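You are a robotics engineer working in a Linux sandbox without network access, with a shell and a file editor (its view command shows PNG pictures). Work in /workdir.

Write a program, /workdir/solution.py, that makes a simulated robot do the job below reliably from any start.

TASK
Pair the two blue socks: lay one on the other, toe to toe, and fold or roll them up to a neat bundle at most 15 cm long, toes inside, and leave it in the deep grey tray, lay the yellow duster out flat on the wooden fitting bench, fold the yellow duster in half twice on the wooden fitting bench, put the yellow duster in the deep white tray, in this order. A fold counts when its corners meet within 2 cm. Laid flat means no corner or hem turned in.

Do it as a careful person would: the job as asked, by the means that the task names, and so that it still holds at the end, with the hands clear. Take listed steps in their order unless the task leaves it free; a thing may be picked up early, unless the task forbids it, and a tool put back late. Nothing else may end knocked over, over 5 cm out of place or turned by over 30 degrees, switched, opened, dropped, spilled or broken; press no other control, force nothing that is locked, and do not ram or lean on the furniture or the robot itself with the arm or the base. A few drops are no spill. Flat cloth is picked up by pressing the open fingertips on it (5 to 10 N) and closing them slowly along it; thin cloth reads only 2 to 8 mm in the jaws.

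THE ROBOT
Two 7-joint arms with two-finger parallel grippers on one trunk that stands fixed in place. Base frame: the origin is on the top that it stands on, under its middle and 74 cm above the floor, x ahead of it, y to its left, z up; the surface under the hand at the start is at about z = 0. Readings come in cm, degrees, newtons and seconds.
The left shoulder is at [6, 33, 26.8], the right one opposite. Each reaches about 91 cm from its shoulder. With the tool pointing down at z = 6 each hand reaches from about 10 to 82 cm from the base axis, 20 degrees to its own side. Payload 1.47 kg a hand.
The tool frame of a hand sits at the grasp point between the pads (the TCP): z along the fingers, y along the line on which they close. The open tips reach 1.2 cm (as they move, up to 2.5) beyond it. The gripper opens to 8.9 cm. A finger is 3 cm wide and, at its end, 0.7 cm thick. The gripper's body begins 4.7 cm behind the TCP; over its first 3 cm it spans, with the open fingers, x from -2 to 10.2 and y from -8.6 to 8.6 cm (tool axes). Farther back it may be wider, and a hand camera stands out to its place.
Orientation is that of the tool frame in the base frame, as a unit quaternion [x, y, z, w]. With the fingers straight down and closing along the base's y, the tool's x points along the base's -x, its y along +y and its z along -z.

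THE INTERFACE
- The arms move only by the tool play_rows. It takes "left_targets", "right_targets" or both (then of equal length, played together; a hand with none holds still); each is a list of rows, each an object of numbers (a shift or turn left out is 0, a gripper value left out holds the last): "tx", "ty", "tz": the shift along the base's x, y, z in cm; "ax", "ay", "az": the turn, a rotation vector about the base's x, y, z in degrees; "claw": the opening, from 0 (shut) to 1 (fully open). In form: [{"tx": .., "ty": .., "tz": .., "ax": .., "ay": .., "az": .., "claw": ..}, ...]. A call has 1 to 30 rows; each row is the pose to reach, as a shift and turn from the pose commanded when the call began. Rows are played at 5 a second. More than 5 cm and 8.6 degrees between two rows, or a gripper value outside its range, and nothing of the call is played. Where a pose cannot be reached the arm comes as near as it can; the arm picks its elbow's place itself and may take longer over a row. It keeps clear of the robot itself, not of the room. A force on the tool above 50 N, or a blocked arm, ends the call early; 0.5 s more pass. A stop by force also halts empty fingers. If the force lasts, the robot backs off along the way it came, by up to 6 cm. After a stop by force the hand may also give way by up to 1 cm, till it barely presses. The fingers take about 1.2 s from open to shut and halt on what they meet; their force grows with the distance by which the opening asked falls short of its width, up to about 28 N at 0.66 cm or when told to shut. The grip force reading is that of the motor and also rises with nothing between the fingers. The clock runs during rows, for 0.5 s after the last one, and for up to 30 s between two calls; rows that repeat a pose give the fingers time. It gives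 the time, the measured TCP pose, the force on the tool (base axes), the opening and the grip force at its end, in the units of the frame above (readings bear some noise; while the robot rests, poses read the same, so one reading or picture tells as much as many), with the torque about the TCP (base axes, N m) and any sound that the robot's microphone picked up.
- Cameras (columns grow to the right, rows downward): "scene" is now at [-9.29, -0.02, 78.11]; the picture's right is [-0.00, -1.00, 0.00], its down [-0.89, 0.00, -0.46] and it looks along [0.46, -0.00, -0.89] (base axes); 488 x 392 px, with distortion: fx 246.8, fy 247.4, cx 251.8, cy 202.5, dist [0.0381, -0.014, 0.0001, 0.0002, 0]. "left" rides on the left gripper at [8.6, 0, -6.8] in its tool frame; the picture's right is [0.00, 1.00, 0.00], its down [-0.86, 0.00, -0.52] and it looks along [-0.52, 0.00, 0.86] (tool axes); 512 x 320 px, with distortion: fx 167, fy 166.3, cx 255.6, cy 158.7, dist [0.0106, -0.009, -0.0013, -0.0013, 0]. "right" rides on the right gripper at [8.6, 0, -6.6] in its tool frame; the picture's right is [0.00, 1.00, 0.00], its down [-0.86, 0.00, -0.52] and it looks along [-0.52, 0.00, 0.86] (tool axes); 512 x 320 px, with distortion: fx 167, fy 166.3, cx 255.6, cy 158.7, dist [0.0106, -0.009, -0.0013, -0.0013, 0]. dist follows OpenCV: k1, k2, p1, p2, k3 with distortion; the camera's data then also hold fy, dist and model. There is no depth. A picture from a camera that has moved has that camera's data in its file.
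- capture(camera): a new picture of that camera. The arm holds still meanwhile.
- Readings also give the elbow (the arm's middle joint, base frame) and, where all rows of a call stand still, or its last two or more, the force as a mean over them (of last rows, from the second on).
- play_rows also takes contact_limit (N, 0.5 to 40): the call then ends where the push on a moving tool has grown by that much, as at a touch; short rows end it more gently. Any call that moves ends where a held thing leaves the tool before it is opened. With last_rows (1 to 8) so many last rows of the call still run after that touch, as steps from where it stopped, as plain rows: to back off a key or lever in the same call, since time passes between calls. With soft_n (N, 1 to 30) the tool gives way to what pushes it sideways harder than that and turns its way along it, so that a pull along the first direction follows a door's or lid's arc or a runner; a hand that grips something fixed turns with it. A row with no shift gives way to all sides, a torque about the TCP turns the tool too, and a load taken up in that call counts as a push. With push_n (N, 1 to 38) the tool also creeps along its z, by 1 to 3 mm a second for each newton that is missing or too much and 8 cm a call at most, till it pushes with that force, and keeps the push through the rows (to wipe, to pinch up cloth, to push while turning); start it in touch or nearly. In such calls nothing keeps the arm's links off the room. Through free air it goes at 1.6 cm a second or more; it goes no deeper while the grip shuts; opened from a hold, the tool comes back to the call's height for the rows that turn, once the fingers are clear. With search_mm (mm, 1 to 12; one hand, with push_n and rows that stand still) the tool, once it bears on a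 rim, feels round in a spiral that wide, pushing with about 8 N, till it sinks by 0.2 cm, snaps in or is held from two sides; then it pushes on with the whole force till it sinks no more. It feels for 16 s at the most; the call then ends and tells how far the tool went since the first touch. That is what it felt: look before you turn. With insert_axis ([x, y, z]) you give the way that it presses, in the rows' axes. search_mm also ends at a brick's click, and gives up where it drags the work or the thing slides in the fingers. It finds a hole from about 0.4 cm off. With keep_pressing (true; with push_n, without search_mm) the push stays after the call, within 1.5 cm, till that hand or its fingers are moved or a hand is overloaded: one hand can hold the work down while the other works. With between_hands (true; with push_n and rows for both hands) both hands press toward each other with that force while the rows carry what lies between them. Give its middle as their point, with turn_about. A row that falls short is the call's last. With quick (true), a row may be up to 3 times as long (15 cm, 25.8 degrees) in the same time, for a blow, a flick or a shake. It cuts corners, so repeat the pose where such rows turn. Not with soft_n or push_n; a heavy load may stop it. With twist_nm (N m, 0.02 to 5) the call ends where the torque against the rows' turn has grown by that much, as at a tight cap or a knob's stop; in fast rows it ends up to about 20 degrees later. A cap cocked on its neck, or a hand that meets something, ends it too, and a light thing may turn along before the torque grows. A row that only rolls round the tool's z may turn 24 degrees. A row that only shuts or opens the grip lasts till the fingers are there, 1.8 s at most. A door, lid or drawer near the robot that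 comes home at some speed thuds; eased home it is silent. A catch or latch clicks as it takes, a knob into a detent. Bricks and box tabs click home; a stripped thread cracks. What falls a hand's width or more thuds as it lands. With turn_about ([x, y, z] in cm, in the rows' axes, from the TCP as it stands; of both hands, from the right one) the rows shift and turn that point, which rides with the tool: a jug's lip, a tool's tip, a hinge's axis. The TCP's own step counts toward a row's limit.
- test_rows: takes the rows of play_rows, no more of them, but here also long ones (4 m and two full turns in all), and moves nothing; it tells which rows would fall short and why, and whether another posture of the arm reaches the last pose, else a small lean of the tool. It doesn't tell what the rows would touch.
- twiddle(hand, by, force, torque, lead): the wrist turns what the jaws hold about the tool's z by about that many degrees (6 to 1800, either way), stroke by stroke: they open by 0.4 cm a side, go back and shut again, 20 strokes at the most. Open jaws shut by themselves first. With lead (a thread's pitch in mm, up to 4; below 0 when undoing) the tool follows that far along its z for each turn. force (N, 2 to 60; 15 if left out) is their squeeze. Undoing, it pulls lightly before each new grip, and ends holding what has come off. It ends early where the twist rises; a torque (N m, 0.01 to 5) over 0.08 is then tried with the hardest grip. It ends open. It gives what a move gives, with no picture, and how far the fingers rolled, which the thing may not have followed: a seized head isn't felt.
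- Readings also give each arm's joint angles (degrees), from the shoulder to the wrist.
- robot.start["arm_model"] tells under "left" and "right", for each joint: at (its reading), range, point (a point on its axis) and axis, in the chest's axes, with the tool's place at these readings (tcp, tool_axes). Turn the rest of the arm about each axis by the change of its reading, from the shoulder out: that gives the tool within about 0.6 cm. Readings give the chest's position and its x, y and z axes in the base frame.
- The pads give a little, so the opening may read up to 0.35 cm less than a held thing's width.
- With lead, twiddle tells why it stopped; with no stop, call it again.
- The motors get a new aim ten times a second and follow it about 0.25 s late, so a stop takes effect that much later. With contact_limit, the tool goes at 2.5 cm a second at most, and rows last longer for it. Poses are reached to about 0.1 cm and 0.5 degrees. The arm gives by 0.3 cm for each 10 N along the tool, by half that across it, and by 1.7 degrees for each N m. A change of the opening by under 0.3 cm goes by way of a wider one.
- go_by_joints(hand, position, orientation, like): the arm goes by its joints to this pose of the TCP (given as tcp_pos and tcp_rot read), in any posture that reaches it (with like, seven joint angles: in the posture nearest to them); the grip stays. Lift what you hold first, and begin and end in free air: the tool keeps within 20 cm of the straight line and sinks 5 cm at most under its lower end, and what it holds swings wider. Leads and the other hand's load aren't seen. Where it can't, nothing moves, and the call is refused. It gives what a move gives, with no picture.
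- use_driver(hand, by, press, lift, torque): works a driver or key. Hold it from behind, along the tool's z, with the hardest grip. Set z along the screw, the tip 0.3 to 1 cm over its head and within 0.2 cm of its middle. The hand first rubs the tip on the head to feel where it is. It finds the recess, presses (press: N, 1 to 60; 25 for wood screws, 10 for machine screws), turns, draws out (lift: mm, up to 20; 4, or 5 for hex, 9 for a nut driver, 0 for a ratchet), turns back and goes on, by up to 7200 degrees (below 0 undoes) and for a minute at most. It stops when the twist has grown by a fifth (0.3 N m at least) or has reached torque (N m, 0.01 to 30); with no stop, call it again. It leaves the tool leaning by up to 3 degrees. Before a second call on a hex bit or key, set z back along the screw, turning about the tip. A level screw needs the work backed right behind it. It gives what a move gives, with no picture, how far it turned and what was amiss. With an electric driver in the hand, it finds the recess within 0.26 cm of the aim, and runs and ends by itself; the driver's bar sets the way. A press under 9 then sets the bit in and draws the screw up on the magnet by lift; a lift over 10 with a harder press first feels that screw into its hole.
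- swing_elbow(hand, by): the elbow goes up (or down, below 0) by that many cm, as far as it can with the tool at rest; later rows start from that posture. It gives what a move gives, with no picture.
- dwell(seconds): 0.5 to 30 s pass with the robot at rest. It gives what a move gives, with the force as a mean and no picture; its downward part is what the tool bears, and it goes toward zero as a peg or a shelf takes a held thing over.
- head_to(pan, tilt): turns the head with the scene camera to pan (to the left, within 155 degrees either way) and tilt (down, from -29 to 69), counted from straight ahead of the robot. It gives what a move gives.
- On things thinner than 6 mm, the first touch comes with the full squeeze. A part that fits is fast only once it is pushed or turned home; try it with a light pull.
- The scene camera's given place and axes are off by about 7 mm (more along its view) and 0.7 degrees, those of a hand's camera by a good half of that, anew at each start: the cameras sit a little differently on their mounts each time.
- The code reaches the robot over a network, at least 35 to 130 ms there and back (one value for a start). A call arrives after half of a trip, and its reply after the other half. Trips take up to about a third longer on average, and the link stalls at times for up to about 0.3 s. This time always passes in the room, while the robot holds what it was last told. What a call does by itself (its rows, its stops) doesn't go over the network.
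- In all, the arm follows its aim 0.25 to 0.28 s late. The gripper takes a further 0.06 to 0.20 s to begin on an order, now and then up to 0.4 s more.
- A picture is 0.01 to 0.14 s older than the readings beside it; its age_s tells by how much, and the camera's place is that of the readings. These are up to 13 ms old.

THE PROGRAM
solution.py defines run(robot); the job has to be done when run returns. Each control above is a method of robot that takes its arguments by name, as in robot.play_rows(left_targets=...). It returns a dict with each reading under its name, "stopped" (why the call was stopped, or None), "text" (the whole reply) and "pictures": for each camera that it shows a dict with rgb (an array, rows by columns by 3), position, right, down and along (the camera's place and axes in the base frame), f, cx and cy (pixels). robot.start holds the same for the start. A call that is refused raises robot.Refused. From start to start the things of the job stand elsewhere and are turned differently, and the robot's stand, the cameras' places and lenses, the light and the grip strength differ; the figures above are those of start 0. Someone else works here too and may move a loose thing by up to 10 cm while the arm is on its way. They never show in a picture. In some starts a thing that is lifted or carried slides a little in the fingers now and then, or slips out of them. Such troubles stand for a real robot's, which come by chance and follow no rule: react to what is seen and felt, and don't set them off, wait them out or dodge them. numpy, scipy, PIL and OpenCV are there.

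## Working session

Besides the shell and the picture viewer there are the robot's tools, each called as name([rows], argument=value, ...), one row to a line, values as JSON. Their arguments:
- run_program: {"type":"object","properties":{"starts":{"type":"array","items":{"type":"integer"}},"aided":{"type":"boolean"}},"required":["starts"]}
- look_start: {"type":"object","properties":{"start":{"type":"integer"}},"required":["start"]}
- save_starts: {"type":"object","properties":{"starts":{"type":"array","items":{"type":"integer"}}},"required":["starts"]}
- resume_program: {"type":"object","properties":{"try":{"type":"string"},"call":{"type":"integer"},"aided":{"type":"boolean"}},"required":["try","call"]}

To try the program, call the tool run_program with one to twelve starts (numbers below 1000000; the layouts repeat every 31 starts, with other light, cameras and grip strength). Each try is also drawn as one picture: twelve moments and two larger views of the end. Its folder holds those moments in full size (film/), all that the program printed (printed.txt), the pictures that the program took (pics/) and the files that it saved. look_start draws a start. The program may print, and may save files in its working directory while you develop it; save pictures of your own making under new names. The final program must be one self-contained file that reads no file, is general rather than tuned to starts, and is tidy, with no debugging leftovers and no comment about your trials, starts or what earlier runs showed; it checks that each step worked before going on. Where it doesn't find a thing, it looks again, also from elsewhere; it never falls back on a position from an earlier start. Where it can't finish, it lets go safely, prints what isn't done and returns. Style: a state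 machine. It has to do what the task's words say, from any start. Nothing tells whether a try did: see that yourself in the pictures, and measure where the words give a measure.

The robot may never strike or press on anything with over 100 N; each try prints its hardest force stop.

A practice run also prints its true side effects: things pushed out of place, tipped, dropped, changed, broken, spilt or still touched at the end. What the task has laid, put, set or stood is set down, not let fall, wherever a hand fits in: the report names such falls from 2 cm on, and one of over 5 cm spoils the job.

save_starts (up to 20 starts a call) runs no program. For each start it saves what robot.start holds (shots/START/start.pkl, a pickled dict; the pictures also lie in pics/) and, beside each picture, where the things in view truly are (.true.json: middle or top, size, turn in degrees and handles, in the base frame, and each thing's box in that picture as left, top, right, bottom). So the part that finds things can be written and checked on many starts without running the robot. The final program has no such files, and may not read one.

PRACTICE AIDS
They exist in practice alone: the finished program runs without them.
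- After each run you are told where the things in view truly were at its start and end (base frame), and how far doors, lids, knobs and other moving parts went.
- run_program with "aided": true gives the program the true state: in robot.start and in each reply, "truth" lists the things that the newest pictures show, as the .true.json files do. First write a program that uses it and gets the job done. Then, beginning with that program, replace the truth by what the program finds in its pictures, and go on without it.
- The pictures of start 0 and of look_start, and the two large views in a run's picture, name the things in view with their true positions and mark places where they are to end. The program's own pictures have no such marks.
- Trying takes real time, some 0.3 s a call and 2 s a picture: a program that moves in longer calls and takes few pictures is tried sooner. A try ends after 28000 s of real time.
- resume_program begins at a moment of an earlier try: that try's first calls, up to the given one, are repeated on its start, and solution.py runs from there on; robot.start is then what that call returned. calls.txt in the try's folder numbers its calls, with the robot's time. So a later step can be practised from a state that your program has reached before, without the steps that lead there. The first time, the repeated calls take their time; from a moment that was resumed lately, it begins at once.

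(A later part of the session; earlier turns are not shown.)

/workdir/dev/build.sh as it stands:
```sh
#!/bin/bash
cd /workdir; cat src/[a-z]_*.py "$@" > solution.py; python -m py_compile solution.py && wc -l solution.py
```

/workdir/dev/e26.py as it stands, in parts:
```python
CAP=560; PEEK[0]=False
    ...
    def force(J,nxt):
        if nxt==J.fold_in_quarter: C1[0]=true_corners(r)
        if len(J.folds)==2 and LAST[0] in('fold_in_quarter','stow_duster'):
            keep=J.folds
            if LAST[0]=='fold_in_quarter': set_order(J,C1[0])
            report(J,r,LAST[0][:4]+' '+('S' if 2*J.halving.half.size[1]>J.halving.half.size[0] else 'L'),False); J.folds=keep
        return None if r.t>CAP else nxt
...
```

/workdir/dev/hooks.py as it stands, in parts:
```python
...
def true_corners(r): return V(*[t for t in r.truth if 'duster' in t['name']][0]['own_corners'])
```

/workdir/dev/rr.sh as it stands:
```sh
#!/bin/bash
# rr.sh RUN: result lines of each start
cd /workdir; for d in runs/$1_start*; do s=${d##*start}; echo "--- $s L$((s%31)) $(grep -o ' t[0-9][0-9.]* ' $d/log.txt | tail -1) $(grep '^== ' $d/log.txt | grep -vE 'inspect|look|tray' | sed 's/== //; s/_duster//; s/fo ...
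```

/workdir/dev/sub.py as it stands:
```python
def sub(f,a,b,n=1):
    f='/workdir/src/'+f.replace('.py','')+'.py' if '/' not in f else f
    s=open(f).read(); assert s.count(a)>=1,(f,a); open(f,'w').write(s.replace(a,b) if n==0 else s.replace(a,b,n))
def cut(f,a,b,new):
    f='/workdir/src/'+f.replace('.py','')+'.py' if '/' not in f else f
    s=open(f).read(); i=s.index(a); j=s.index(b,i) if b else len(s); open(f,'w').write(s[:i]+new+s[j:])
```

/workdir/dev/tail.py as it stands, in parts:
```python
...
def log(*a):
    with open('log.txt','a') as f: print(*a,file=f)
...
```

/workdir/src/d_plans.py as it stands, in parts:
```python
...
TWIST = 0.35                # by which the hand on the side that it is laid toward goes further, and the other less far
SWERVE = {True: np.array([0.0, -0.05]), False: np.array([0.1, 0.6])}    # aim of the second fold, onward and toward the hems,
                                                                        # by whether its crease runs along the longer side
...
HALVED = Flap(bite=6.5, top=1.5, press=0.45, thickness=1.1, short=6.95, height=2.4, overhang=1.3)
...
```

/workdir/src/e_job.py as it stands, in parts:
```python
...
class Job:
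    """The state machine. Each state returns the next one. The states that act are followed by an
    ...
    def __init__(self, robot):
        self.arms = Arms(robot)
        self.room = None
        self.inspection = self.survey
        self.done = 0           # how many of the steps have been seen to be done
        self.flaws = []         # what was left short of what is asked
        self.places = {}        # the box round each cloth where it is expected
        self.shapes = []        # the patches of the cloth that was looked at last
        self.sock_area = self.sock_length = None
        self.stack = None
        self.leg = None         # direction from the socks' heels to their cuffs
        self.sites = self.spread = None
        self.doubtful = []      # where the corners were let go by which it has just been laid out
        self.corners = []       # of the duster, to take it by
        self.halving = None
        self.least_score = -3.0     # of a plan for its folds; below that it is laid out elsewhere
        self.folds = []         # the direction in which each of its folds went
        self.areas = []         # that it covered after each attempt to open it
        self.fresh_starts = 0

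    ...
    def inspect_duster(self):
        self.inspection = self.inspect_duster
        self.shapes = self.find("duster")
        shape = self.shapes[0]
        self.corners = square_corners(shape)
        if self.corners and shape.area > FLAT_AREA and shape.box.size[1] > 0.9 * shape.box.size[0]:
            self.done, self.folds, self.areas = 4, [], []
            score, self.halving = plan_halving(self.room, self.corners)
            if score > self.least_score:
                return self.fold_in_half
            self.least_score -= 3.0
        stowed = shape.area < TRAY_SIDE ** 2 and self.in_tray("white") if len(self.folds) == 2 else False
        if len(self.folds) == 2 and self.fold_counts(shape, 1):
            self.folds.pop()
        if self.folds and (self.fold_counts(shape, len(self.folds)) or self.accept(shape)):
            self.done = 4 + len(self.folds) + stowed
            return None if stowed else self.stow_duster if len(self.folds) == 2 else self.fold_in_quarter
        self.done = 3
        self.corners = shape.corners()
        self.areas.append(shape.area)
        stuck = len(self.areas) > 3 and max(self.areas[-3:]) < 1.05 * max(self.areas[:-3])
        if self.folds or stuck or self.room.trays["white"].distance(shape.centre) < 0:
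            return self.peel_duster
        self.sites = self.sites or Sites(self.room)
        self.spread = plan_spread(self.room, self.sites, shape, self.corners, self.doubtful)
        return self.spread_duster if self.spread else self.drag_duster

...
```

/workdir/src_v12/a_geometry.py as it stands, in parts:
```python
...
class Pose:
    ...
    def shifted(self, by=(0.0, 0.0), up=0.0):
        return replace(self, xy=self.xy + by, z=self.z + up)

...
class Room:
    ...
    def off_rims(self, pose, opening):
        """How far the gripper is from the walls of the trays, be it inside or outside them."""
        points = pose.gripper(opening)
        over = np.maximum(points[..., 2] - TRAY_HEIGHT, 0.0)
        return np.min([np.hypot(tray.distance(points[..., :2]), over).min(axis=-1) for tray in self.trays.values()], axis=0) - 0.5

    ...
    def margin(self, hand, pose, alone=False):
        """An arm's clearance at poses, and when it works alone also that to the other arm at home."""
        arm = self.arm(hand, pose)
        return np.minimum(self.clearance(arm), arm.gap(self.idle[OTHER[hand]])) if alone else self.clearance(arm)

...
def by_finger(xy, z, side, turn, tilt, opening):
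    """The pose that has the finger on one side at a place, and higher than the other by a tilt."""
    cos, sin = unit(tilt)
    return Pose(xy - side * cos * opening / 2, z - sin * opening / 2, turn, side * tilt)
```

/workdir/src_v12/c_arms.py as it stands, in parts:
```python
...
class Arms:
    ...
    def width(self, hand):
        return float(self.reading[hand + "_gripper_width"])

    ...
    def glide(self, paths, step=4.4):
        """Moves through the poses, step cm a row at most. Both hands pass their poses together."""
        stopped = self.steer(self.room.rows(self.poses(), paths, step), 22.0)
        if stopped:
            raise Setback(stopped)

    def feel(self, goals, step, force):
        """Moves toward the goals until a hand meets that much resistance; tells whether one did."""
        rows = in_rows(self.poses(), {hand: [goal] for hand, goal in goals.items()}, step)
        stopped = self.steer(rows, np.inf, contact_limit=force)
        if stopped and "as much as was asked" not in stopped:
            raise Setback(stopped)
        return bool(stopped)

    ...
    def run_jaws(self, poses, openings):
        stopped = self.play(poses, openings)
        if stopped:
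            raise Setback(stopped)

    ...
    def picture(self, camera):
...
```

```bash
cd /workdir; cat dev/e25.py; ls runs | awk -F_ '{print $1}' | uniq -c | tail -12; for r in 038 039; do dev/rr.sh $r 'VAR|PIN'; done | head -120
```

```text
CAP=320; PEEK[0]=False
def trail_path(place,inward,L,lead,lean):
    far=L-1.0; end=place.z
    pts=[(far+1.,L+2.5),(far+1.,L+.7),(far+1.-lead,L-1.6),(0.,end)]
    if lead>4: pts=[(far+lead-3.,L+2.5),(far+lead-3.,L+.7),(far-3.,L-1.6),(0.,end)]
    return [replace(place,xy=place.xy+inward*a,z=z,lean=inward*lean) for a,z in pts]
def layers(J,r,h,u,v,tag):
    J.arms.picture(h); c=true_corners(r)[J.order]; e=c[1:,:2]-c[0,:2]; f=lambda a:','.join('%.1f'%x for x in a); p=J.arms.pose(h)
    log('L',tag,'m%.1f'%norm(c[:,None,:2]-c[:,:2]).max(),'u',f(e@u),'v',f(e@v),'z',f(c[:,2]),'L1',f((c[0,:2]-p.xy)@np.array([u,v]).T),'h%.1f'%p.z,'w%.2f'%J.arms.width(h),'lean%.0f'%(p.lean@u))
def pick(J,xy,d,opening,L,leans=(0,45)):
    opts=[]
    for h,s in product(HANDS,(90,-90)):
        g=unwound(h,Pose(xy,0.,heading(d)+s)); R=J.room
        ms=[R.margin(h,q,alone=True) for q in (g,*[replace(g,xy=xy+d*a,z=z,lean=d*l) for l in leans for a,z in((L+2,L+2),(0,2))])]
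        opts.append((np.minimum(ms,1).sum()+3*min(ms[0],1)+5*min(R.off_rims(g,opening),0.2)-abs(g.roll(h))/300,h,g))
    return best(opts)
def let(J,h,inward,jaws):
    A=J.arms; A.open_from(h,inward,jaws); p=A.pose(h); back=-p.axes()[2]*4.
    A.glide({h:[p.shifted(back[:2],back[2]),replace(p.shifted(back[:2],9.),lean=np.zeros(2))]},2.)
def trial(J,r,kind,bite,lead=4,lean=0,end=2.0):
    A=J.arms; u,v=frame(J); sh=J.shapes[0]; note('test'+kind)
    d,aside={'A':(u,0*v),'B':(v,0*u),'K':(direction(u+v),0*u),'O':(-direction(u+v),0*u),'E':(-u,3*v),'F':(-v,3*u)}[kind]
    flap=Flap(bite=bite,top=3.6,press=.4,thickness=1.4,sink=.2,overhang=min(1.5 if kind!='O' else .9,8.8-bite)); edge=sh.end(-d)+aside; L=sh.extent(d)[0]-bite+1.
    sc,h,g=pick(J,edge+d*(flap.bite-flap.overhang)/2,d,flap.opening,L,(0,lean))
    if J.room.off_rims(g,flap.opening)<0: log('L norim'); return 0
    A.travel({h:g},{h:flap.opening}); A.scoop({h:g},d,flap); p=replace(A.pose(h),lean=np.zeros(2)); layers(J,r,h,u,v,'held'+kind)
    A.glide({h:[p.shifted(d*.3,2),replace(p.shifted(d*(L-3)*.7),z=L+3.5)]},1.5); layers(J,r,h,u,v,'hang')
    path=trail_path(replace(p,z=end),d,L,lead,lean); A.glide({h:path[:1]},2.5); A.glide({h:path[1:]},1.2); layers(J,r,h,u,v,'laid')
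    let(J,h,d,min(flap.opening,6.)); return report(J,r,f'T{kind} b{bite} lead{lead} lean{lean}')
def set_order(J,c):
    u=J.folds[1]; s=(c[:,:2]-c[:,:2].mean(0))@u>0; to,fr=[sorted([i for i in range(4) if s[i]==k],key=lambda i:c[i,2]) for k in(True,False)]
    J.order=[to[0],to[1],fr[1],fr[0]]
def main(r):
    Q=eval(open('/workdir/dev/plan.txt').read())[START]; setvar(Q); C1=[None]
    def survey(J):
        R,b=known_room(); J.room=J.arms.room=R; J.places['duster']=b; J.arms.travel({})
        if len(R.trays)<2: J.find_trays()
        J.find_tray=lambda n:R.trays[n]
        return J.inspect_duster
    if not Q.get('FULL'): Job.survey=survey
    Job.accept=lambda J,shape: shape.area<2.6*J.halving.half.size.prod()/2**len(J.folds)
    def force(J,nxt):
        if nxt==J.fold_in_quarter: C1[0]=true_corners(r)
        if nxt==J.stow_duster and LAST[0]=='fold_in_quarter':
            try:
                set_order(J,C1[0]); m=report(J,r,'f2 '+('S' if 2*J.halving.half.size[1]>J.halving.half.size[0] else 'L'),False)
                for a in Q['T']:
                    if r.t>CAP-15 or m>7: break
                    m=trial(J,r,*a)
            except Setback as e: log('SETBACK',e); J.put_down()
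            return None
        return None if r.t>CAP-40 else nxt
    FORCE[0]=force; real_run(r)
      1 032
     12 033
      1 034
      1 035
     12 036
     12 037
     12 038
     12 039
     12 040
     12 041
      1 042
      1 043
--- 527 L0  t210.1  drag spread half quarter jog jog stow check3 
VAR {'JOG': [('side', 'u', 0.6), ('side', 'v', 0.6)], 'LAY': 0, 'HALVED': {'short': 4.8}, 'SWERVE': {True: array([0.3, 1.4]), False: array([0. , 1.3])}}
R f2 S m2.4 u 1.6,1.8,1.9 v -1.2,1.1,1.2 z 0.3,0.4,0.4,1.9 top 3.3 size 16.0,16.5 area 243
R jog side u 0.6 m2.6 u 1.5,1.1,1.0 v -1.3,1.1,1.2 z 0.3,0.5,0.5,1.9 top 3.3 size 16.0,16.5 area 243
R jog side v 0.6 m2.4 u 1.4,1.1,0.9 v -1.1,1.1,1.2 z 0.3,0.5,0.3,1.8 top 3.3 size 16.0,16.5 area 243
R stow lay0 m3.6 u 2.1,2.0,1.3 v -2.3,0.9,1.2 z 0.7,0.7,0.8,1.5 top 3.9 size 15.3,16.7 area 235
--- 529 L2  t281.5  drag spread half quarter jog jog stow check3 
VAR {'JOG': [('back', 'u', 1.5), ('back', 'v', 1.5)], 'LAY': 1, 'HALVED': {'short': 4.8}, 'SWERVE': {True: array([0.3, 1.4]), False: array([0. , 1.3])}}
R f2 S m3.3 u 0.6,3.1,1.0 v -0.2,-0.3,2.2 z 0.3,0.7,0.5,2.0 top 2.9 size 16.1,17.1 area 251
R jog back u 1.5 m3.4 u 0.3,2.8,0.5 v -0.2,-0.1,2.4 z 0.3,0.7,0.3,1.8 top 3.0 size 16.1,17.1 area 251
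R jog back v 1.5 m2.9 u 0.4,2.6,0.6 v -0.4,-0.4,1.7 z 0.3,0.7,0.3,1.8 top 3.1 size 16.1,17.1 area 251
R stow lay1 m3.4 u 1.3,3.1,0.7 v -1.7,-1.5,1.0 z 0.8,0.9,2.1,3.0 top 4.1 size 15.9,16.6 area 241
--- 531 L4  t216.4  drag spread half quarter jog jog stow check3 
VAR {'JOG': [('side', 'u', 4.0), ('side', 'v', 4.0)], 'LAY': 1, 'HALVED': {'short': 4.8}, 'SWERVE': {True: array([0.3, 1.4]), False: array([0. , 1.3])}}
R f2 S m3.2 u -2.1,-2.8,-1.6 v -1.8,-1.5,0.8 z 0.3,0.7,0.3,0.9 top 3.3 size 16.4,16.9 area 247
R jog side u 4.0 m2.7 u -1.9,-2.3,-1.4 v -1.5,-1.2,1.2 z 0.3,0.8,0.3,1.6 top 3.2 size 16.4,16.9 area 247
R jog side v 4.0 m2.6 u -1.7,-2.3,-1.5 v -1.5,-1.2,0.9 z 0.3,0.8,0.3,1.2 top 3.2 size 16.4,16.9 area 247
R stow lay1 m4.9 u -2.9,-4.3,-2.2 v -1.0,2.4,0.7 z 0.7,1.0,0.8,1.4 top 4.7 size 16.1,16.3 area 240
--- 534 L7  t236.6  drag spread half quarter jog jog stow check3 
VAR {'JOG': [('back', 'u', 0.6), ('back', 'v', 0.6)], 'LAY': 2, 'HALVED': {'short': 4.8}, 'SWERVE': {True: array([0.3, 1.4]), False: array([0. , 1.3])}}
R f2 S m2.3 u 1.0,1.8,0.8 v -0.3,1.4,1.3 z 0.3,0.7,0.6,2.4 top 3.4 size 15.7,16.4 area 242
R jog back u 0.6 m2.3 u 0.6,1.7,0.6 v -0.5,1.5,1.5 z 0.3,0.6,0.6,2.4 top 3.4 size 15.7,16.4 area 242
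R jog back v 0.6 m2.3 u 0.7,1.6,0.5 v -0.6,1.5,1.4 z 0.3,0.3,0.3,1.9 top 3.5 size 15.7,16.4 area 242
R stow lay2 m4.0 u 1.4,3.4,2.0 v -2.8,-2.2,-1.4 z 0.7,0.7,0.7,2.4 top 4.1 size 15.5,16.2 area 235
--- 535 L8  t195.9  drag spread half quarter jog stow check3 
VAR {'JOG': [('vee', 'u', 0.6)], 'LAY': 0, 'HALVED': {'short': 4.8}, 'SWERVE': {True: array([0.3, 1.4]), False: array([0. , 1.3])}}
R f2 S m4.2 u -2.6,-3.5,-1.7 v -2.0,-2.3,0.5 z 0.3,0.7,0.3,0.8 top 3.3 size 16.6,17.3 area 254
R jog vee u 0.6 m3.7 u -2.5,-3.3,-1.8 v -1.4,-1.6,1.2 z 0.3,0.7,0.3,0.4 top 3.3 size 16.6,17.3 area 254
R stow lay0 m3.9 u -3.0,-3.6,-3.2 v -1.6,-1.5,1.5 z 0.7,1.2,0.7,0.7 top 4.2 size 16.1,17.1 area 239
--- 536 L9  t215.7  drag spread half quarter jog jog stow check3 
VAR {'JOG': [('side', 'v', 0.6), ('side', 'u', 0.6)], 'LAY': 1, 'HALVED': {'short': 4.8}, 'SWERVE': {True: array([0.3, 1.4]), False: array([0. , 1.3])}}
R f2 S m3.1 u -1.3,-2.3,-1.7 v 0.5,-2.0,-2.2 z 0.3,0.7,0.3,0.8 top 3.5 size 15.9,17.1 area 246
R jog side v 0.6 m2.9 u -1.4,-2.4,-1.8 v 0.5,-1.6,-1.9 z 0.3,0.6,0.3,0.8 top 3.4 size 15.9,17.1 area 246
R jog side u 0.6 m2.9 u -2.3,-2.5,-1.9 v 0.6,-1.5,-1.7 z 0.3,0.3,0.3,0.8 top 3.4 size 15.9,17.1 area 246
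R stow lay1 m4.2 u -2.2,-4.0,-2.1 v 0.6,1.3,-1.8 z 0.7,1.1,0.7,0.8 top 4.3 size 16.1,15.8 area 238
--- 538 L11  t265.5  drag spread spread half quarter jog stow check3 
VAR {'JOG': [('vee', 'u', 1.5)], 'LAY': 0, 'HALVED': {'short': 4.8}, 'SWERVE': {True: array([0.3, 1.4]), False: array([0. , 1.3])}}
R f2 L m2.3 u 0.9,1.9,1.7 v -0.3,1.4,1.2 z 0.3,0.6,0.6,2.4 top 3.1 size 16.9,15.4 area 238
R jog vee u 1.5 m2.0 u 0.9,1.6,1.5 v -0.4,1.2,1.2 z 0.3,0.5,0.4,2.3 top 3.0 size 16.9,15.4 area 238
R stow lay0 m4.7 u 2.7,4.0,3.6 v -3.6,-2.5,-2.1 z 1.0,0.7,0.7,2.3 top 4.4 size 16.3,16.0 area 242
--- 540 L13  t304.6  drag spread spread half quarter jog jog stow check3 
VAR {'JOG': [('side', 'u', 1.5), ('side', 'v', 1.5)], 'LAY': 2, 'HALVED': {'short': 4.8}, 'SWERVE': {True: array([0.3, 1.4]), False: array([0. , 1.3])}}
R f2 S m3.0 u 1.2,2.9,1.1 v -0.6,0.7,0.7 z 0.3,0.7,1.0,2.0 top 3.1 size 16.4,16.0 area 249
R jog side u 1.5 m2.6 u 1.0,2.6,1.0 v -0.7,0.5,0.8 z 0.3,0.8,0.3,2.1 top 3.1 size 16.4,16.0 area 249
R jog side v 1.5 m2.7 u 0.9,2.7,1.0 v -0.7,0.2,0.8 z 0.3,0.8,1.2,2.1 top 3.2 size 16.4,16.0 area 249
R stow lay2 m3.8 u 1.8,2.4,0.8 v -1.8,1.0,1.8 z 0.7,0.7,1.1,1.8 top 3.6 size 15.6,16.9 area 241
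--- 542 L15  t209.9  drag spread half quarter jog jog stow check3 
VAR {'JOG': [('side', 'u', 4.0), ('side', 'v', 4.0)], 'LAY': 2, 'HALVED': {'short': 4.8}, 'SWERVE': {True: array([0.3, 1.4]), False: array([0. , 1.3])}}
R f2 S m3.1 u 0.5,3.0,1.7 v -0.2,0.9,1.1 z 0.3,0.8,0.5,1.6 top 2.9 size 16.0,16.1 area 243
R jog side u 4.0 m2.9 u 0.4,2.8,1.4 v -0.3,0.7,1.0 z 0.3,0.8,0.3,1.7 top 3.0 size 16.0,16.1 area 243
R jog side v 4.0 m2.9 u 0.4,2.9,1.3 v -0.3,0.3,0.7 z 0.3,0.7,0.3,1.6 top 2.9 size 16.0,16.1 area 243
R stow lay2 m3.9 u 1.3,3.8,1.8 v -0.2,0.8,2.2 z 0.7,1.0,0.7,1.6 top 4.0 size 16.1,16.2 area 240
--- 546 L19  t220.2  drag spread half quarter jog jog stow check3 
VAR {'JOG': [('back', 'u', 4.0), ('back', 'v', 4.0)], 'LAY': 0, 'HALVED': {'short': 4.8}, 'SWERVE': {True: array([0.3, 1.4]), False: array([0. , 1.3])}}
R f2 S m2.4 u 0.7,1.1,-0.2 v 0.2,2.1,2.1 z 0.3,0.9,0.4,1.1 top 3.4 size 15.7,16.9 area 244
R jog back u 4.0 m2.5 u 0.6,0.7,-0.7 v 0.1,2.0,2.3 z 0.3,0.9,0.4,1.0 top 3.4 size 15.7,16.9 area 244
R jog back v 4.0 m2.4 u 0.8,1.0,-0.5 v 0.1,1.8,2.1 z 0.3,0.9,0.3,0.8 top 3.3 size 15.7,16.9 area 244
R stow lay0 m3.8 u 1.3,1.6,-0.4 v -0.3,2.5,3.1 z 0.7,1.2,0.7,1.0 top 3.9 size 15.3,17.7 area 241
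--- 547 L20  t222.1  drag spread half quarter jog stow check3 
VAR {'JOG': [('vee', 'u', 4.0)], 'LAY': 1, 'HALVED': {'short': 4.8}, 'SWERVE': {True: array([0.3, 1.4]), False: array([0. , 1.3])}}
R f2 S m3.5 u -2.3,-3.0,-1.4 v -1.6,-1.7,0.4 z 0.3,0.8,0.3,0.9 top 3.4 size 16.1,16.9 area 249
R jog vee u 4.0 m2.6 u -2.0,-2.4,-1.4 v -1.3,-1.0,0.8 z 0.3,0.8,0.3,0.8 top 3.5 size 16.1,16.9 area 249
R stow lay1 m3.6 u -2.0,-3.2,-2.0 v -2.1,-1.6,0.8 z 0.7,0.9,0.7,1.1 top 4.1 size 15.9,16.8 area 242
--- 553 L26  t216.6  drag spread half quarter jog jog stow check3 
VAR {'JOG': [('side', 'u', 0.6), ('side', 'v', 0.6)], 'LAY': 2, 'HALVED': {'short': 4.8}, 'SWERVE': {True: array([0.3, 1.4]), False: array([0. , 1.3])}}
R f2 S m3.9 u -2.0,-3.1,-1.9 v -1.7,-2.4,0.1 z 0.3,0.6,0.3,1.1 top 3.2 size 16.3,17.0 area 248
R jog side u 0.6 m3.7 u -2.1,-3.0,-1.8 v -1.8,-2.2,0.3 z 0.3,0.7,0.3,1.3 top 3.2 size 16.3,17.0 area 248
R jog side v 0.6 m3.6 u -2.1,-3.0,-1.9 v -1.7,-2.0,0.3 z 0.3,0.8,0.3,1.2 top 3.1 size 16.3,17.0 area 248
R stow lay2 m7.5 u -2.0,-3.6,-2.1 v -4.1,-6.5,0.8 z 0.7,1.3,0.7,0.9 top 3.8 size 15.8,17.8 area 245
--- 558 L0  t300.5  drag spread half quarter testO testK testO testA 
VAR {'T': [('O', 6.5), ('K', 6.5), ('O', 6.5), ('A', 5.5)]}
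R f2 S m1.9 u 1.3,1.8,1.2 v -0.8,-0.7,-0.9 z 0.3,0.5,1.4,2.4 top 3.9 size 15.2,15.5 area 228
R TO b6.5 lead4 lean0 m1.9 u 1.4,1.7,1.5 v -0.6,-0.8,-0.4 z 0.3,0.3,0.8,2.4 top 3.1 size 15.2,15.4 area 224
R TK b6.5 lead4 lean0 m4.3 u 2.5,3.1,2.2 v -3.5,-2.6,-1.9 z 0.3,0.3,1.4,2.8 top 3.1 size 15.1,16.9 area 233
R TO b6.5 lead4 lean0 m4.3 u 3.5,3.5,2.7 v -2.3,-2.6,-1.6 z 0.3,0.3,1.1,2.4 top 2.9 size 15.5,16.6 area 232
R TA b5.5 lead4 lean0 m4.6 u 2.7,3.5,2.9 v -2.3,-3.0,-3.4 z 0.3,0.3,0.7,2.3 top 4.6 size 15.4,17.2 area 232
--- 559 L1  t294.2  drag spread half quarter testO testK testO testB 
VAR {'T': [('O', 8.0), ('K', 6.5, 7), ('O', 5.0), ('B', 5.5)]}
R f2 S m1.8 u 1.3,1.0,-0.0 v 0.2,-0.7,-1.0 z 0.4,1.0,2.0,2.4 top 3.4 size 15.4,16.2 area 229
R TO b8.0 lead4 lean0 m2.2 u 1.7,1.8,0.6 v 1.5,0.5,0.8 z 0.3,0.4,1.2,2.2 top 2.9 size 15.8,15.8 area 229
R TK b6.5 lead7 lean0 m6.3 u 2.4,3.8,2.2 v -2.0,-5.1,-4.5 z 0.7,0.4,1.1,2.2 top 3.4 size 16.1,19.2 area 254
R TO b5.0 lead4 lean0 m6.5 u 2.9,4.9,3.2 v -1.1,-4.2,-4.0 z 0.9,0.8,1.3,2.5 top 3.3 size 16.6,18.3 area 248
R TB b5.5 lead4 lean0 m5.6 u 2.7,3.9,2.4 v -1.4,-4.0,-3.3 z 0.9,0.7,1.4,2.6 top 3.5 size 16.1,18.1 area 245
--- 562 L4  t277.3  drag spread half quarter testK testO testA testO 
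VAR {'T': [('K', 6.5), ('O', 6.5), ('A', 5.5), ('O', 5.0)]}
R f2 S m1.3 u 0.5,1.1,0.0 v -0.2,-0.6,-0.6 z 0.3,1.1,1.4,2.1 top 4.1 size 15.3,15.4 area 223
R TK b6.5 lead4 lean0 m3.1 u 1.7,2.5,0.8 v -1.3,-1.8,-0.9 z 0.3,1.1,1.3,1.9 top 3.8 size 15.4,15.8 area 230
R TO b6.5 lead4 lean0 m4.1 u 2.2,3.3,1.5 v -1.3,-2.4,-1.2 z 0.3,0.9,0.8,1.5 top 3.1 size 15.9,16.2 area 232
R TA b5.5 lead4 lean0 m3.2 u 1.3,2.9,1.3 v -1.0,-1.4,-0.9 z 0.3,0.7,0.6,1.8 top 3.9 size 15.8,16.1 area 237
R TO b5.0 lead4 lean0 m3.9 u 1.8,3.2,1.8 v -1.3,-2.2,-1.1 z 0.3,0.8,0.3,1.5 top 3.5 size 16.0,16.1 area 236
--- 565 L7  t334.3  drag spread spread half quarter testO testO testK testB 
VAR {'T': [('O', 5.0), ('O', 8.0), ('K', 6.5, 7), ('B', 5.5)]}
R f2 L m1.9 u 1.0,1.6,-0.1 v 0.2,-0.6,-1.2 z 0.3,0.9,1.9,2.2 top 3.6 size 16.7,15.1 area 227
R TO b5.0 lead4 lean0 m2.6 u 1.6,2.2,0.5 v -0.1,-1.3,-1.6 z 0.7,1.4,2.4,2.7 top 3.0 size 16.9,15.1 area 232
R TO b8.0 lead4 lean0 m3.3 u 2.2,3.1,1.5 v 0.1,-1.1,-0.7 z 0.4,0.5,1.4,2.0 top 2.9 size 17.1,15.0 area 229
R TK b6.5 lead7 lean0 m4.9 u 2.9,3.9,1.9 v -2.2,-3.1,-2.5 z 0.7,0.7,1.7,2.0 top 4.0 size 17.1,16.7 area 245
R TB b5.5 lead4 lean0 m7.6 u 6.2,7.6,5.8 v 0.8,-0.4,0.1 z 0.3,0.8,1.5,1.9 top 2.9 size 17.8,17.1 area 250
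--- 566 L8  t275.3  drag spread half quarter testO testA testO testK 
VAR {'T': [('O', 8.0), ('A', 7.3), ('O', 6.5), ('K', 6.5, 7)]}
R f2 S m2.3 u 0.6,1.9,0.2 v -0.2,-1.2,-0.5 z 0.3,1.0,1.1,1.9 top 3.6 size 15.7,15.5 area 232
R TO b8.0 lead4 lean0 m2.9 u 1.1,2.4,0.5 v -0.3,-1.6,-0.3 z 0.3,0.6,1.0,1.4 top 3.2 size 15.9,15.7 area 230
R TA b7.3 lead4 lean0 m2.2 u 0.2,1.9,0.2 v 0.2,-1.2,-0.1 z 0.3,0.8,0.8,1.6 top 3.9 size 15.5,15.5 area 223
R TO b6.5 lead4 lean0 m3.0 u 0.4,1.9,0.4 v -0.3,-2.3,-0.9 z 0.3,0.8,0.3,1.5 top 3.3 size 15.4,16.1 area 228
R TK b6.5 lead7 lean0 m5.1 u 1.8,3.5,2.0 v -1.8,-3.8,-2.3 z 0.3,0.3,0.3,1.2 top 3.4 size 15.9,17.6 area 241
--- 567 L9  t211.6  drag spread half quarter testA testO 
VAR {'T': [('A', 5.5), ('O', 6.5), ('K', 6.5), ('O', 8.0)]}
R f2 S m3.3 u 1.0,3.2,2.1 v 0.4,-0.2,-1.7 z 0.3,0.7,0.6,1.8 top 3.6 size 15.8,16.2 area 240
R TA b5.5 lead4 lean0 m4.3 u 1.3,4.3,2.9 v 0.5,0.2,-0.7 z 0.3,0.5,0.3,1.4 top 2.9 size 16.1,15.6 area 240
R TO b6.5 lead4 lean0 m14.8 u 11.4,14.4,13.0 v -2.6,-3.1,-3.2 z 0.7,0.5,0.3,1.1 top 3.0 size 20.9,17.1 area 280
--- 569 L11  t330.5  drag spread spread half quarter testK testO testO testA 
VAR {'T': [('K', 6.5, 7), ('O', 5.0), ('O', 6.5), ('A', 7.3)]}
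R f2 L m1.6 u 0.6,1.4,0.1 v 0.1,-0.7,-1.3 z 0.3,0.9,1.3,2.6 top 4.5 size 16.5,14.9 area 232
R TK b6.5 lead7 lean0 m3.0 u 0.4,2.3,0.9 v -0.0,-1.9,-1.4 z 0.3,1.2,0.9,2.8 top 3.2 size 16.3,15.6 area 231
R TO b5.0 lead4 lean0 m3.5 u 0.4,2.1,1.0 v -0.3,-2.9,-1.8 z 0.3,0.9,0.6,2.8 top 2.9 size 16.3,15.8 area 231
R TO b6.5 lead4 lean0 m3.9 u 0.8,2.4,1.0 v -0.1,-3.1,-2.1 z 0.4,0.7,0.6,2.8 top 3.0 size 16.5,16.0 area 233
R TA b7.3 lead4 lean0 m5.2 u 1.5,4.2,2.5 v -0.3,-3.1,-2.0 z 0.3,0.3,0.3,2.6 top 3.0 size 17.1,16.2 area 240
--- 572 L14  t321.8  drag spread spread half quarter testK testO testO testA 
VAR {'T': [('K', 6.5), ('O', 6.5), ('O', 6.5), ('A', 5.5)]}
R f2 S m2.5 u 1.0,2.5,0.5 v -0.0,-0.5,-0.8 z 0.3,0.8,1.2,2.1 top 3.3 size 16.1,15.5 area 235
R TK b6.5 lead4 lean0 m3.2 u 1.2,2.6,-0.3 v -2.0,-1.8,-1.1 z 0.4,0.9,1.7,2.3 top 4.3 size 15.9,15.4 area 228
```

```bash
cd /workdir; grep -n "8\.8" dev/e24.py dev/e20.py dev/e19.py dev/e18.py | cut -c1-260; echo; dev/rr.sh 040 | grep -E "^R|^---" | cut -c1-120
```

```text
dev/e24.py:23:    if kind=='side': jaws=8.8; at=tip-e*7.0; at=at+d*(out-at@d+1.5+1.2); turns=[heading(d),heading(-d)]; way=-d*(at@d-1.5-T@d+1.0)
dev/e24.py:26:        d=direction(u+v); jaws=8.8; far=u*(sh.outline@u).max()+v*(sh.outline@v).max(); at=far-d*(4.4-1.5-1.5); turns=[heading(d),heading(-d)]; way=T-d*(4.4-1.5+1.2)-at
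dev/e20.py:6:    p=A.pose(hand); rim=J.room.off_rims(replace(p.shifted(inward*4.),z=1.3),8.8); log('RIM %.1f'%rim)
dev/e20.py:10:    A.open_from(hand,-inward,8.8); p=A.pose(hand); log('OPENED F',A.force(hand))
dev/e20.py:11:    if REL==2 and J.room.off_rims(p.shifted(inward*6.),8.8)>0: A.glide({hand:[p.shifted(inward*6.)]},1.5); p=A.pose(hand)
dev/e20.py:16:    h,g=one_hand(J,xy+d*4.4,[heading(d)+90,heading(d)-90],8.8)
dev/e20.py:17:    if J.room.off_rims(g,8.8)<0 or J.room.margin(h,g,alone=True)<0: log('NOIRON'); return
dev/e19.py:58:        g=unwound(h,Pose(corner+d*p['bite'],0.,heading(d)+side)); pick=path_score(R,h,g,[g.shifted(up=20)])+10*min(R.off_rims(g,8.8)-.3,0)-abs(Arm(h,g).roll)/300
dev/e19.py:65:    g=J.reach_for('duster',sh,{h:g},8.8)[h]; A.glide({h:[replace(g,z=2.6)]},3.); A.feel({h:replace(g,z=-0.3)},0.4,3.5)
dev/e19.py:66:    z=Pose.of_tool(*A.measured(h),8.8).z; log('NOSEZ',round(z,2)); g=replace(g,z=max(min(z-0.3,0.15),0.1))
dev/e19.py:67:    A.run_jaws({h:[g]*2},None); ws=[*np.linspace(8.8,1.5,14),0,0,0]; A.run_jaws({h:[g]*len(ws)},ws); A.check_hold([h]); log('HELD',A.width(h)); A.picture(h)
dev/e18.py:28:        g=J.reach_for('duster',sh,{h:g},8.8)[h]; A.glide({h:[replace(g,z=2.6)]},3.); A.feel({h:replace(g,z=-0.3)},0.4,3.5)
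dev/e18.py:29:        z=Pose.of_tool(*A.measured(h),8.8).z; log('NOSEZ',round(z,2)); g=replace(g,z=max(min(z-0.3,p['z']),0.1))
dev/e18.py:30:        A.run_jaws({h:[g]*2},None); ws=[*np.linspace(8.8,1.5,14),0,0,0]; A.run_jaws({h:[g]*len(ws)},ws); A.check_hold([h]); log('HELD',A.width(h))

--- 591 L2  t457.9  survey draw_sock stackS fold_toes fold_heels stowS drag spread spread half quarter stow 
R fold S m1.5 u 1.4,1.5,0.9 v -0.0,0.4,0.2 z 0.3,0.7,1.2,1.8 top 3.6 size 15.3,15.4 area 224
R stow S m1.7 u 0.8,1.5,0.8 v 0.3,0.9,1.4 z 0.7,0.8,1.1,2.3 top 3.7 size 15.1,15.4 area 216
--- 592 L3  t388.7  survey draw_sock draw_sock stackS fold_toes fold_heels stowS drag spread half quarter stow 
R WOULD RESTART [28.86 14.87] 412
R fold S m1.8 u 1.1,1.7,0.3 v 0.0,-0.5,0.7 z 0.3,0.7,1.3,1.9 top 3.6 size 15.3,15.7 area 230
R stow S m2.2 u 1.1,2.1,0.4 v 0.5,0.0,1.4 z 0.7,0.9,1.1,1.5 top 3.9 size 15.4,15.5 area 223
--- 594 L5  t163.0  survey draw_sock lay_out_sock lay_out_sock lay_out_sock lay_out_sock 
--- 599 L10  t501.3  survey draw_sock draw_sock draw_sock stackS fold_toes fold_heels stowS drag spread spread half quar
R fold S m1.7 u 1.1,1.7,0.1 v 0.4,-0.2,-0.5 z 0.3,0.8,1.2,2.1 top 3.4 size 15.4,15.6 area 229
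R stow S m1.9 u 1.3,1.9,0.6 v 0.6,-0.4,-0.1 z 0.7,0.7,1.1,2.6 top 3.6 size 15.5,15.8 area 220
--- 601 L12  t448.8  survey draw_sock draw_sock stackS fold_toes fold_heels stowS drag spread half quarter stow 
R fold S m1.6 u 1.0,1.6,0.2 v -0.1,-0.1,-0.2 z 0.3,0.8,1.7,2.5 top 3.1 size 15.5,15.5 area 228
R stow S m1.9 u 1.2,1.9,0.5 v -0.2,0.0,0.5 z 0.7,1.0,1.3,2.8 top 3.7 size 15.5,15.0 area 217
--- 602 L13  t474.9  survey draw_sock draw_sock stackS fold_toes fold_heels stowS drag spread spread half quarter stow 
R WOULD RESTART [30.08 14.38] 397
R fold S m1.9 u 1.4,1.7,1.2 v 0.4,1.0,-0.1 z 0.3,0.8,1.6,2.5 top 4.1 size 15.3,16.2 area 230
R stow S m1.9 u 1.7,1.8,1.8 v 0.4,0.7,0.2 z 0.7,0.7,1.1,2.9 top 3.9 size 14.6,15.0 area 208
--- 606 L17  t452.1  survey draw_sock draw_sock stackS fold_toes fold_heels stowS drag spread half quarter stow 
R fold S m1.9 u 0.6,1.6,-0.3 v 0.7,-0.4,-0.2 z 0.3,0.9,1.4,2.7 top 3.2 size 15.5,15.5 area 230
R stow S m2.9 u 1.1,2.8,1.7 v 0.9,-0.5,0.3 z 0.7,1.0,0.9,2.7 top 3.9 size 15.3,15.8 area 221
--- 607 L18  t393.1  survey draw_sock draw_sock stackS fold_toes fold_heels stowS drag spread half quarter stow 
R fold S m2.2 u 0.7,2.1,0.8 v 0.3,-0.6,-0.6 z 0.4,0.9,1.1,2.1 top 3.6 size 15.4,15.4 area 229
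R stow S m3.0 u 1.3,3.0,1.8 v 1.6,0.3,1.1 z 0.7,0.7,0.7,1.7 top 3.7 size 15.6,15.7 area 228
--- 610 L21  t413.2  survey draw_sock draw_sock stackS fold_toes fold_heels stowS drag spread half quarter stow 
R fold S m1.1 u 1.0,0.2,-0.0 v 0.1,0.4,-0.3 z 0.3,1.0,1.5,2.1 top 3.9 size 14.6,15.4 area 219
R stow S m1.4 u 1.4,0.6,0.3 v -0.1,-0.1,-0.1 z 0.7,1.1,1.9,2.5 top 3.5 size 14.4,15.2 area 207
--- 612 L23  t462.7  survey draw_sock stackS fold_toes fold_heels stowS drag spread spread half quarter stow 
R fold S m2.4 u 1.2,2.4,0.3 v -0.1,-0.4,-0.3 z 0.3,0.7,1.1,2.1 top 3.4 size 15.7,15.4 area 231
R stow S m2.7 u 1.6,2.7,1.3 v 0.8,-0.3,0.6 z 0.7,0.8,0.7,2.4 top 3.9 size 15.9,15.1 area 224
--- 617 L28  t429.5  survey draw_sock stackS fold_toes fold_heels stowS drag spread half quarter stow stow 
R fold S m2.3 u 1.5,-0.3,1.3 v -0.0,-1.5,-0.2 z 0.5,1.2,2.4,2.0 top 3.7 size 15.7,15.5 area 227
R stow S m1.9 u 1.7,0.1,1.5 v 0.1,-0.8,0.1 z 0.3,0.9,2.5,1.5 top 3.5 size 15.5,15.5 area 222
R stow S m2.0 u 1.3,-0.5,1.2 v 0.6,-0.3,0.4 z 0.7,1.2,4.8,2.2 top 4.8 size 15.5,15.2 area 214
--- 619 L30  t428.7  survey draw_sock draw_sock stackS fold_toes fold_heels stowS drag spread spread half quarter stow 
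R fold S m1.7 u 1.4,1.4,1.0 v 0.4,-0.2,-1.3 z 0.3,0.8,1.8,2.5 top 3.8 size 14.9,15.5 area 225
R stow S m1.7 u 1.6,1.3,1.1 v 0.1,-0.4,-1.2 z 0.7,0.7,1.5,2.9 top 3.5 size 14.7,15.7 area 218
```

```bash
cd /workdir; sed -n 1,14p dev/e20.py; grep -n "def by_finger" -A14 src/a_geometry.py; grep -n "class Pose" -A75 src/a_geometry.py; grep -n "def off_rims" -A22 src/a_geometry.py
```

```text
REL=0; IRON=[]; CAP=330
_release=Job.release
def release(J,hand,flap,inward):
    A=J.arms
    if flap is not HALVED or REL==0: return _release(J,hand,flap,inward)
    p=A.pose(hand); rim=J.room.off_rims(replace(p.shifted(inward*4.),z=1.3),8.8); log('RIM %.1f'%rim)
    if rim<0: return _release(J,hand,flap,inward)
    if REL==1:
        A.feel({hand:replace(p,z=0.6)},0.4,3.5); log('PIN z%.2f F%.1f'%(A.pose(hand).z,A.force(hand)[2]))
    A.open_from(hand,-inward,8.8); p=A.pose(hand); log('OPENED F',A.force(hand))
    if REL==2 and J.room.off_rims(p.shifted(inward*6.),8.8)>0: A.glide({hand:[p.shifted(inward*6.)]},1.5); p=A.pose(hand)
    A.glide({hand:[p.shifted(up=4),replace(p.shifted(up=9),lean=np.zeros(2))]},2.)
Job.release=release
def iron(J,r,way,at,lift):
540:def by_finger(xy, z, side, turn, tilt, opening):
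541-    """The pose that has the finger on one side at a place, and higher than the other by a tilt."""
542-    cos, sin = unit(tilt)
543-    return Pose(xy - side * cos * opening / 2, z - sin * opening / 2, turn, side * tilt)
141:class Pose:
142-    """A hand's pose: where its fingertips are, the heading of its camera side (the jaws close
143-    across that), and the heading and angle by which the fingers lean from straight down."""
144-    xy: np.ndarray
145-    z: float
146-    turn: float
147-    lean: np.ndarray = field(default_factory=lambda: np.zeros(2))
148-    swivel: float = 0.0     # by which the elbow is swung to the left of its usual place
149-
150-    def rotation(self):
151-        tilt = Rotation.from_rotvec([self.lean[1], -self.lean[0], 0.0], degrees=True)
152-        return tilt * Rotation.from_euler("yz", [180.0, self.turn - 180.0], degrees=True)
153-
154-    def axes(self):
155-        """The directions of the camera side, of the jaws' closing and of the fingers. The fields may be arrays."""
156-        way, (cos, sin) = direction(self.lean), np.moveaxis(unit(norm(self.lean)), -1, 0)
157-        level = [raised(v + way * (dot(v, way) * (cos - 1))[..., None], dot(v, way) * sin) for v in (unit(self.turn), unit(self.turn + 90))]
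158-        return *level, raised(way * sin[..., None], -cos)
159-
160-    def gripper(self, opening):
161-        """Points on the outside of the fingers and on the lower edges of the gripper's body."""
162-        back = np.arange(0.0, 7.1, 0.7)
163-        out = np.minimum(opening / 2 + FINGER_END + 0.53 * back, 8.6)
164-        points = [(x, side * y, -b) for x in (-1.5, 1.5) for side in (-1, 1) for y, b in zip(out, back)]
165-        points += [(x, y, -4.7 - finger_length(opening)) for x in np.linspace(-2.0, 10.2, 6) for y in (-3.5, 0.0, 3.5)]
166-        return raised(self.xy, self.z)[..., None, :] + np.array(points) @ np.stack(np.broadcast_arrays(*self.axes()), -2)
167-
168-    def tcp(self, opening):
169-        return raised(self.xy, self.z) - finger_length(opening) * self.axes()[2]
170-
171-    def toward(self, other, share):
172-        return Pose(self.xy + (other.xy - self.xy) * share, self.z + (other.z - self.z) * share,
173-                    self.turn + (other.turn - self.turn) * share, self.lean + (other.lean - self.lean) * share)
174-
175-    def at(self, index):
176-        """One pose or several out of a pose whose fields are arrays."""
177-        shape = np.broadcast_shapes(self.xy.shape[:-1], np.shape(self.z), np.shape(self.turn), self.lean.shape[:-1])
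178-        xy, lean = (np.broadcast_to(v, shape + (2,))[index] for v in (self.xy, self.lean))
179-        z, turn, swivel = (np.broadcast_to(v, shape)[index] for v in (self.z, self.turn, self.swivel))
180-        return Pose(xy, z, turn, lean, swivel)
181-
182-    def roll(self, hand):
183-        """Roughly how far the hand is turned from having its camera side away from the shoulder."""
184-        return self.turn - heading(self.xy - SHOULDER[hand][:2])
185-
186-    def shifted(self, by=(0.0, 0.0), up=0.0):
187-        return replace(self, xy=self.xy + by, z=self.z + up)
188-
189-    @staticmethod
190-    def stacked(poses):
191-        return Pose(*(np.array([getattr(pose, name) for pose in poses]) for name in ("xy", "z", "turn", "lean")))
192-
193-    @staticmethod
194-    def of_tool(tcp, rotation, opening):
195-        fingers = rotation.apply([0.0, 0.0, 1.0])
196-        lean = direction(fingers[:2]) * np.degrees(np.arccos(np.clip(-fingers[2], -1, 1)))
197-        upright = Rotation.from_rotvec([-lean[1], lean[0], 0.0], degrees=True) * rotation
198-        tip = tcp + fingers * finger_length(opening)
199-        return Pose(tip[:2], float(tip[2]), heading(upright.apply([1.0, 0.0, 0.0])), lean)
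200-
201-
202-@dataclass
203-class Box:
204-    """A rectangle on the bench."""
205-    centre: np.ndarray
206-    angle: float
207-    size: np.ndarray
208-
209-    def local(self, xy):
210-        return turned(xy - self.centre, -self.angle)
211-
212-    def distance(self, xy):
213-        """How far points are outside it; below zero inside."""
214-        beyond = np.abs(self.local(xy)) - self.size / 2
215-        return norm(np.maximum(beyond, 0.0)) + np.minimum(beyond.max(axis=-1), 0.0)
216-
397:    def off_rims(self, pose, opening):
398-        """How far the gripper is from the walls of the trays, be it inside or outside them."""
399-        points = pose.gripper(opening)
400-        over = np.maximum(points[..., 2] - TRAY_HEIGHT, 0.0)
401-        return np.min([np.hypot(tray.distance(points[..., :2]), over).min(axis=-1) for tray in self.trays.values()], axis=0) - 0.5
402-
403-    def off_robot(self, arm):
404-        """How far an arm is from the robot's fixed parts."""
405-        xy = arm.centres[..., :2]
406-        off_bases = [(norm(xy - base[:2]) - ARM_BASE - arm.radii)[..., Arm.HAND].min(axis=-1) for base in SHOULDER.values()]
407-        off_shoulder = arm.gap(Balls([SHOULDER[OTHER[arm.hand]]], [SHOULDER_BULK]))
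408-        return np.min([(norm(xy) - MAST - arm.radii).min(axis=-1), off_shoulder, *off_bases], axis=0)
409-
410-    def clearance(self, arm):
411-        """The room, in cm, that an arm has left to its own limits, the robot and the walls."""
412-        return np.minimum(arm.limits, np.minimum(self.off_walls(arm).min(axis=-1), self.off_robot(arm)))
413-
414-    def margin(self, hand, pose, alone=False):
415-        """An arm's clearance at poses, and when it works alone also that to the other arm at home."""
416-        arm = self.arm(hand, pose)
417-        return np.minimum(self.clearance(arm), arm.gap(self.idle[OTHER[hand]])) if alone else self.clearance(arm)
418-
419-    def leaning(self, hand, pose, alone=False):
```

```bash
cd /workdir; cp -r src src_v13; python - <<'E'
exec(open('/workdir/dev/sub.py').read())
sub('e_job',"self.least_score = -3.0     #","self.least_score = -5.0     #")
sub('e_job',"self.least_score -= 3.0","self.least_score -= 5.0")
sub('d_plans',"SWERVE = {True: np.array([0.0, -0.05]), False: np.array([0.1, 0.6])} ","SWERVE = {True: np.array([0.0, 0.25]), False: np.array([0.1, 0.85])} ")
E
cat > dev/pin.py <<'E'
PIN=1; PINF=3.5; TILT=10.; WIDE=8.8; HALVED.height=3.2; HALVED.short=7.2
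_release=Job.release
def layers(J,h,tag):
    J.arms.picture(h); c=true_corners(ROBOT[0]); u=J.folds[1]; v=J.folds[0]; c=c[np.argsort(c[:,2])]; e=c[1:,:2]-c[0,:2]; f=lambda a:','.join('%.1f'%x for x in a)
    log('PINL',tag,'u',f(e@u),'v',f(e@v),'z',f(c[:,2]),'F%.1f'%J.arms.force(h)[2])
def release(J,hand,flap,inward):
    A=J.arms
    if flap is not HALVED or not PIN: return _release(J,hand,flap,inward)
    A.feel({hand:replace(A.pose(hand),z=0.8)},0.3,PINF); p=A.pose(hand); w=A.width(hand); at=p.xy-inward*w/2
    pose=lambda width,tilt:by_finger(at,p.z,-inward,p.turn,-tilt,width)
    wide=next((x for x in (WIDE,7.5,6.) if J.room.off_rims(pose(x,TILT),x)>0),4.)
    tilt=TILT if J.room.margin(hand,pose(wide,TILT),alone=True)>0 else 0.
    log('PIN z%.2f F%.1f w%.2f wide%.1f tilt%.0f'%(p.z,A.force(hand)[2],w,wide,tilt))
    ws=[*np.linspace(w,wide,2+int((wide-w)/0.7)),wide,wide]
    A.run_jaws({hand:[pose(x,tilt*min((x-w)/3.,1.)) for x in ws]},ws); layers(J,hand,'open'); p=A.pose(hand)
    A.glide({hand:[p.shifted(up=3),replace(p.shifted(up=9),lean=np.zeros(2))]},1.5)
Job.release=release
ROBOT=[None]; _main=main
def main(r): ROBOT[0]=r; _main(r)
E
grep -n "def run\|main\|real_run" dev/tail.py | head; python - <<'E'
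S=[656,651,652,655,658,659,660,662,665,666,669,670]
print([s%31 for s in S])
open('/workdir/dev/plan.txt','w').write(repr({s:dict(DUSTER=1,CAP=340) for s in S}))
E
dev/build.sh dev/tail.py dev/hooks.py dev/lab.py dev/e26.py dev/pin.py
```

```text
35:real_run=globals().get('run')
36:def run(robot):
39:    try: main(r)
[5, 0, 1, 4, 7, 8, 9, 11, 14, 15, 18, 19]
2266 solution.py
```

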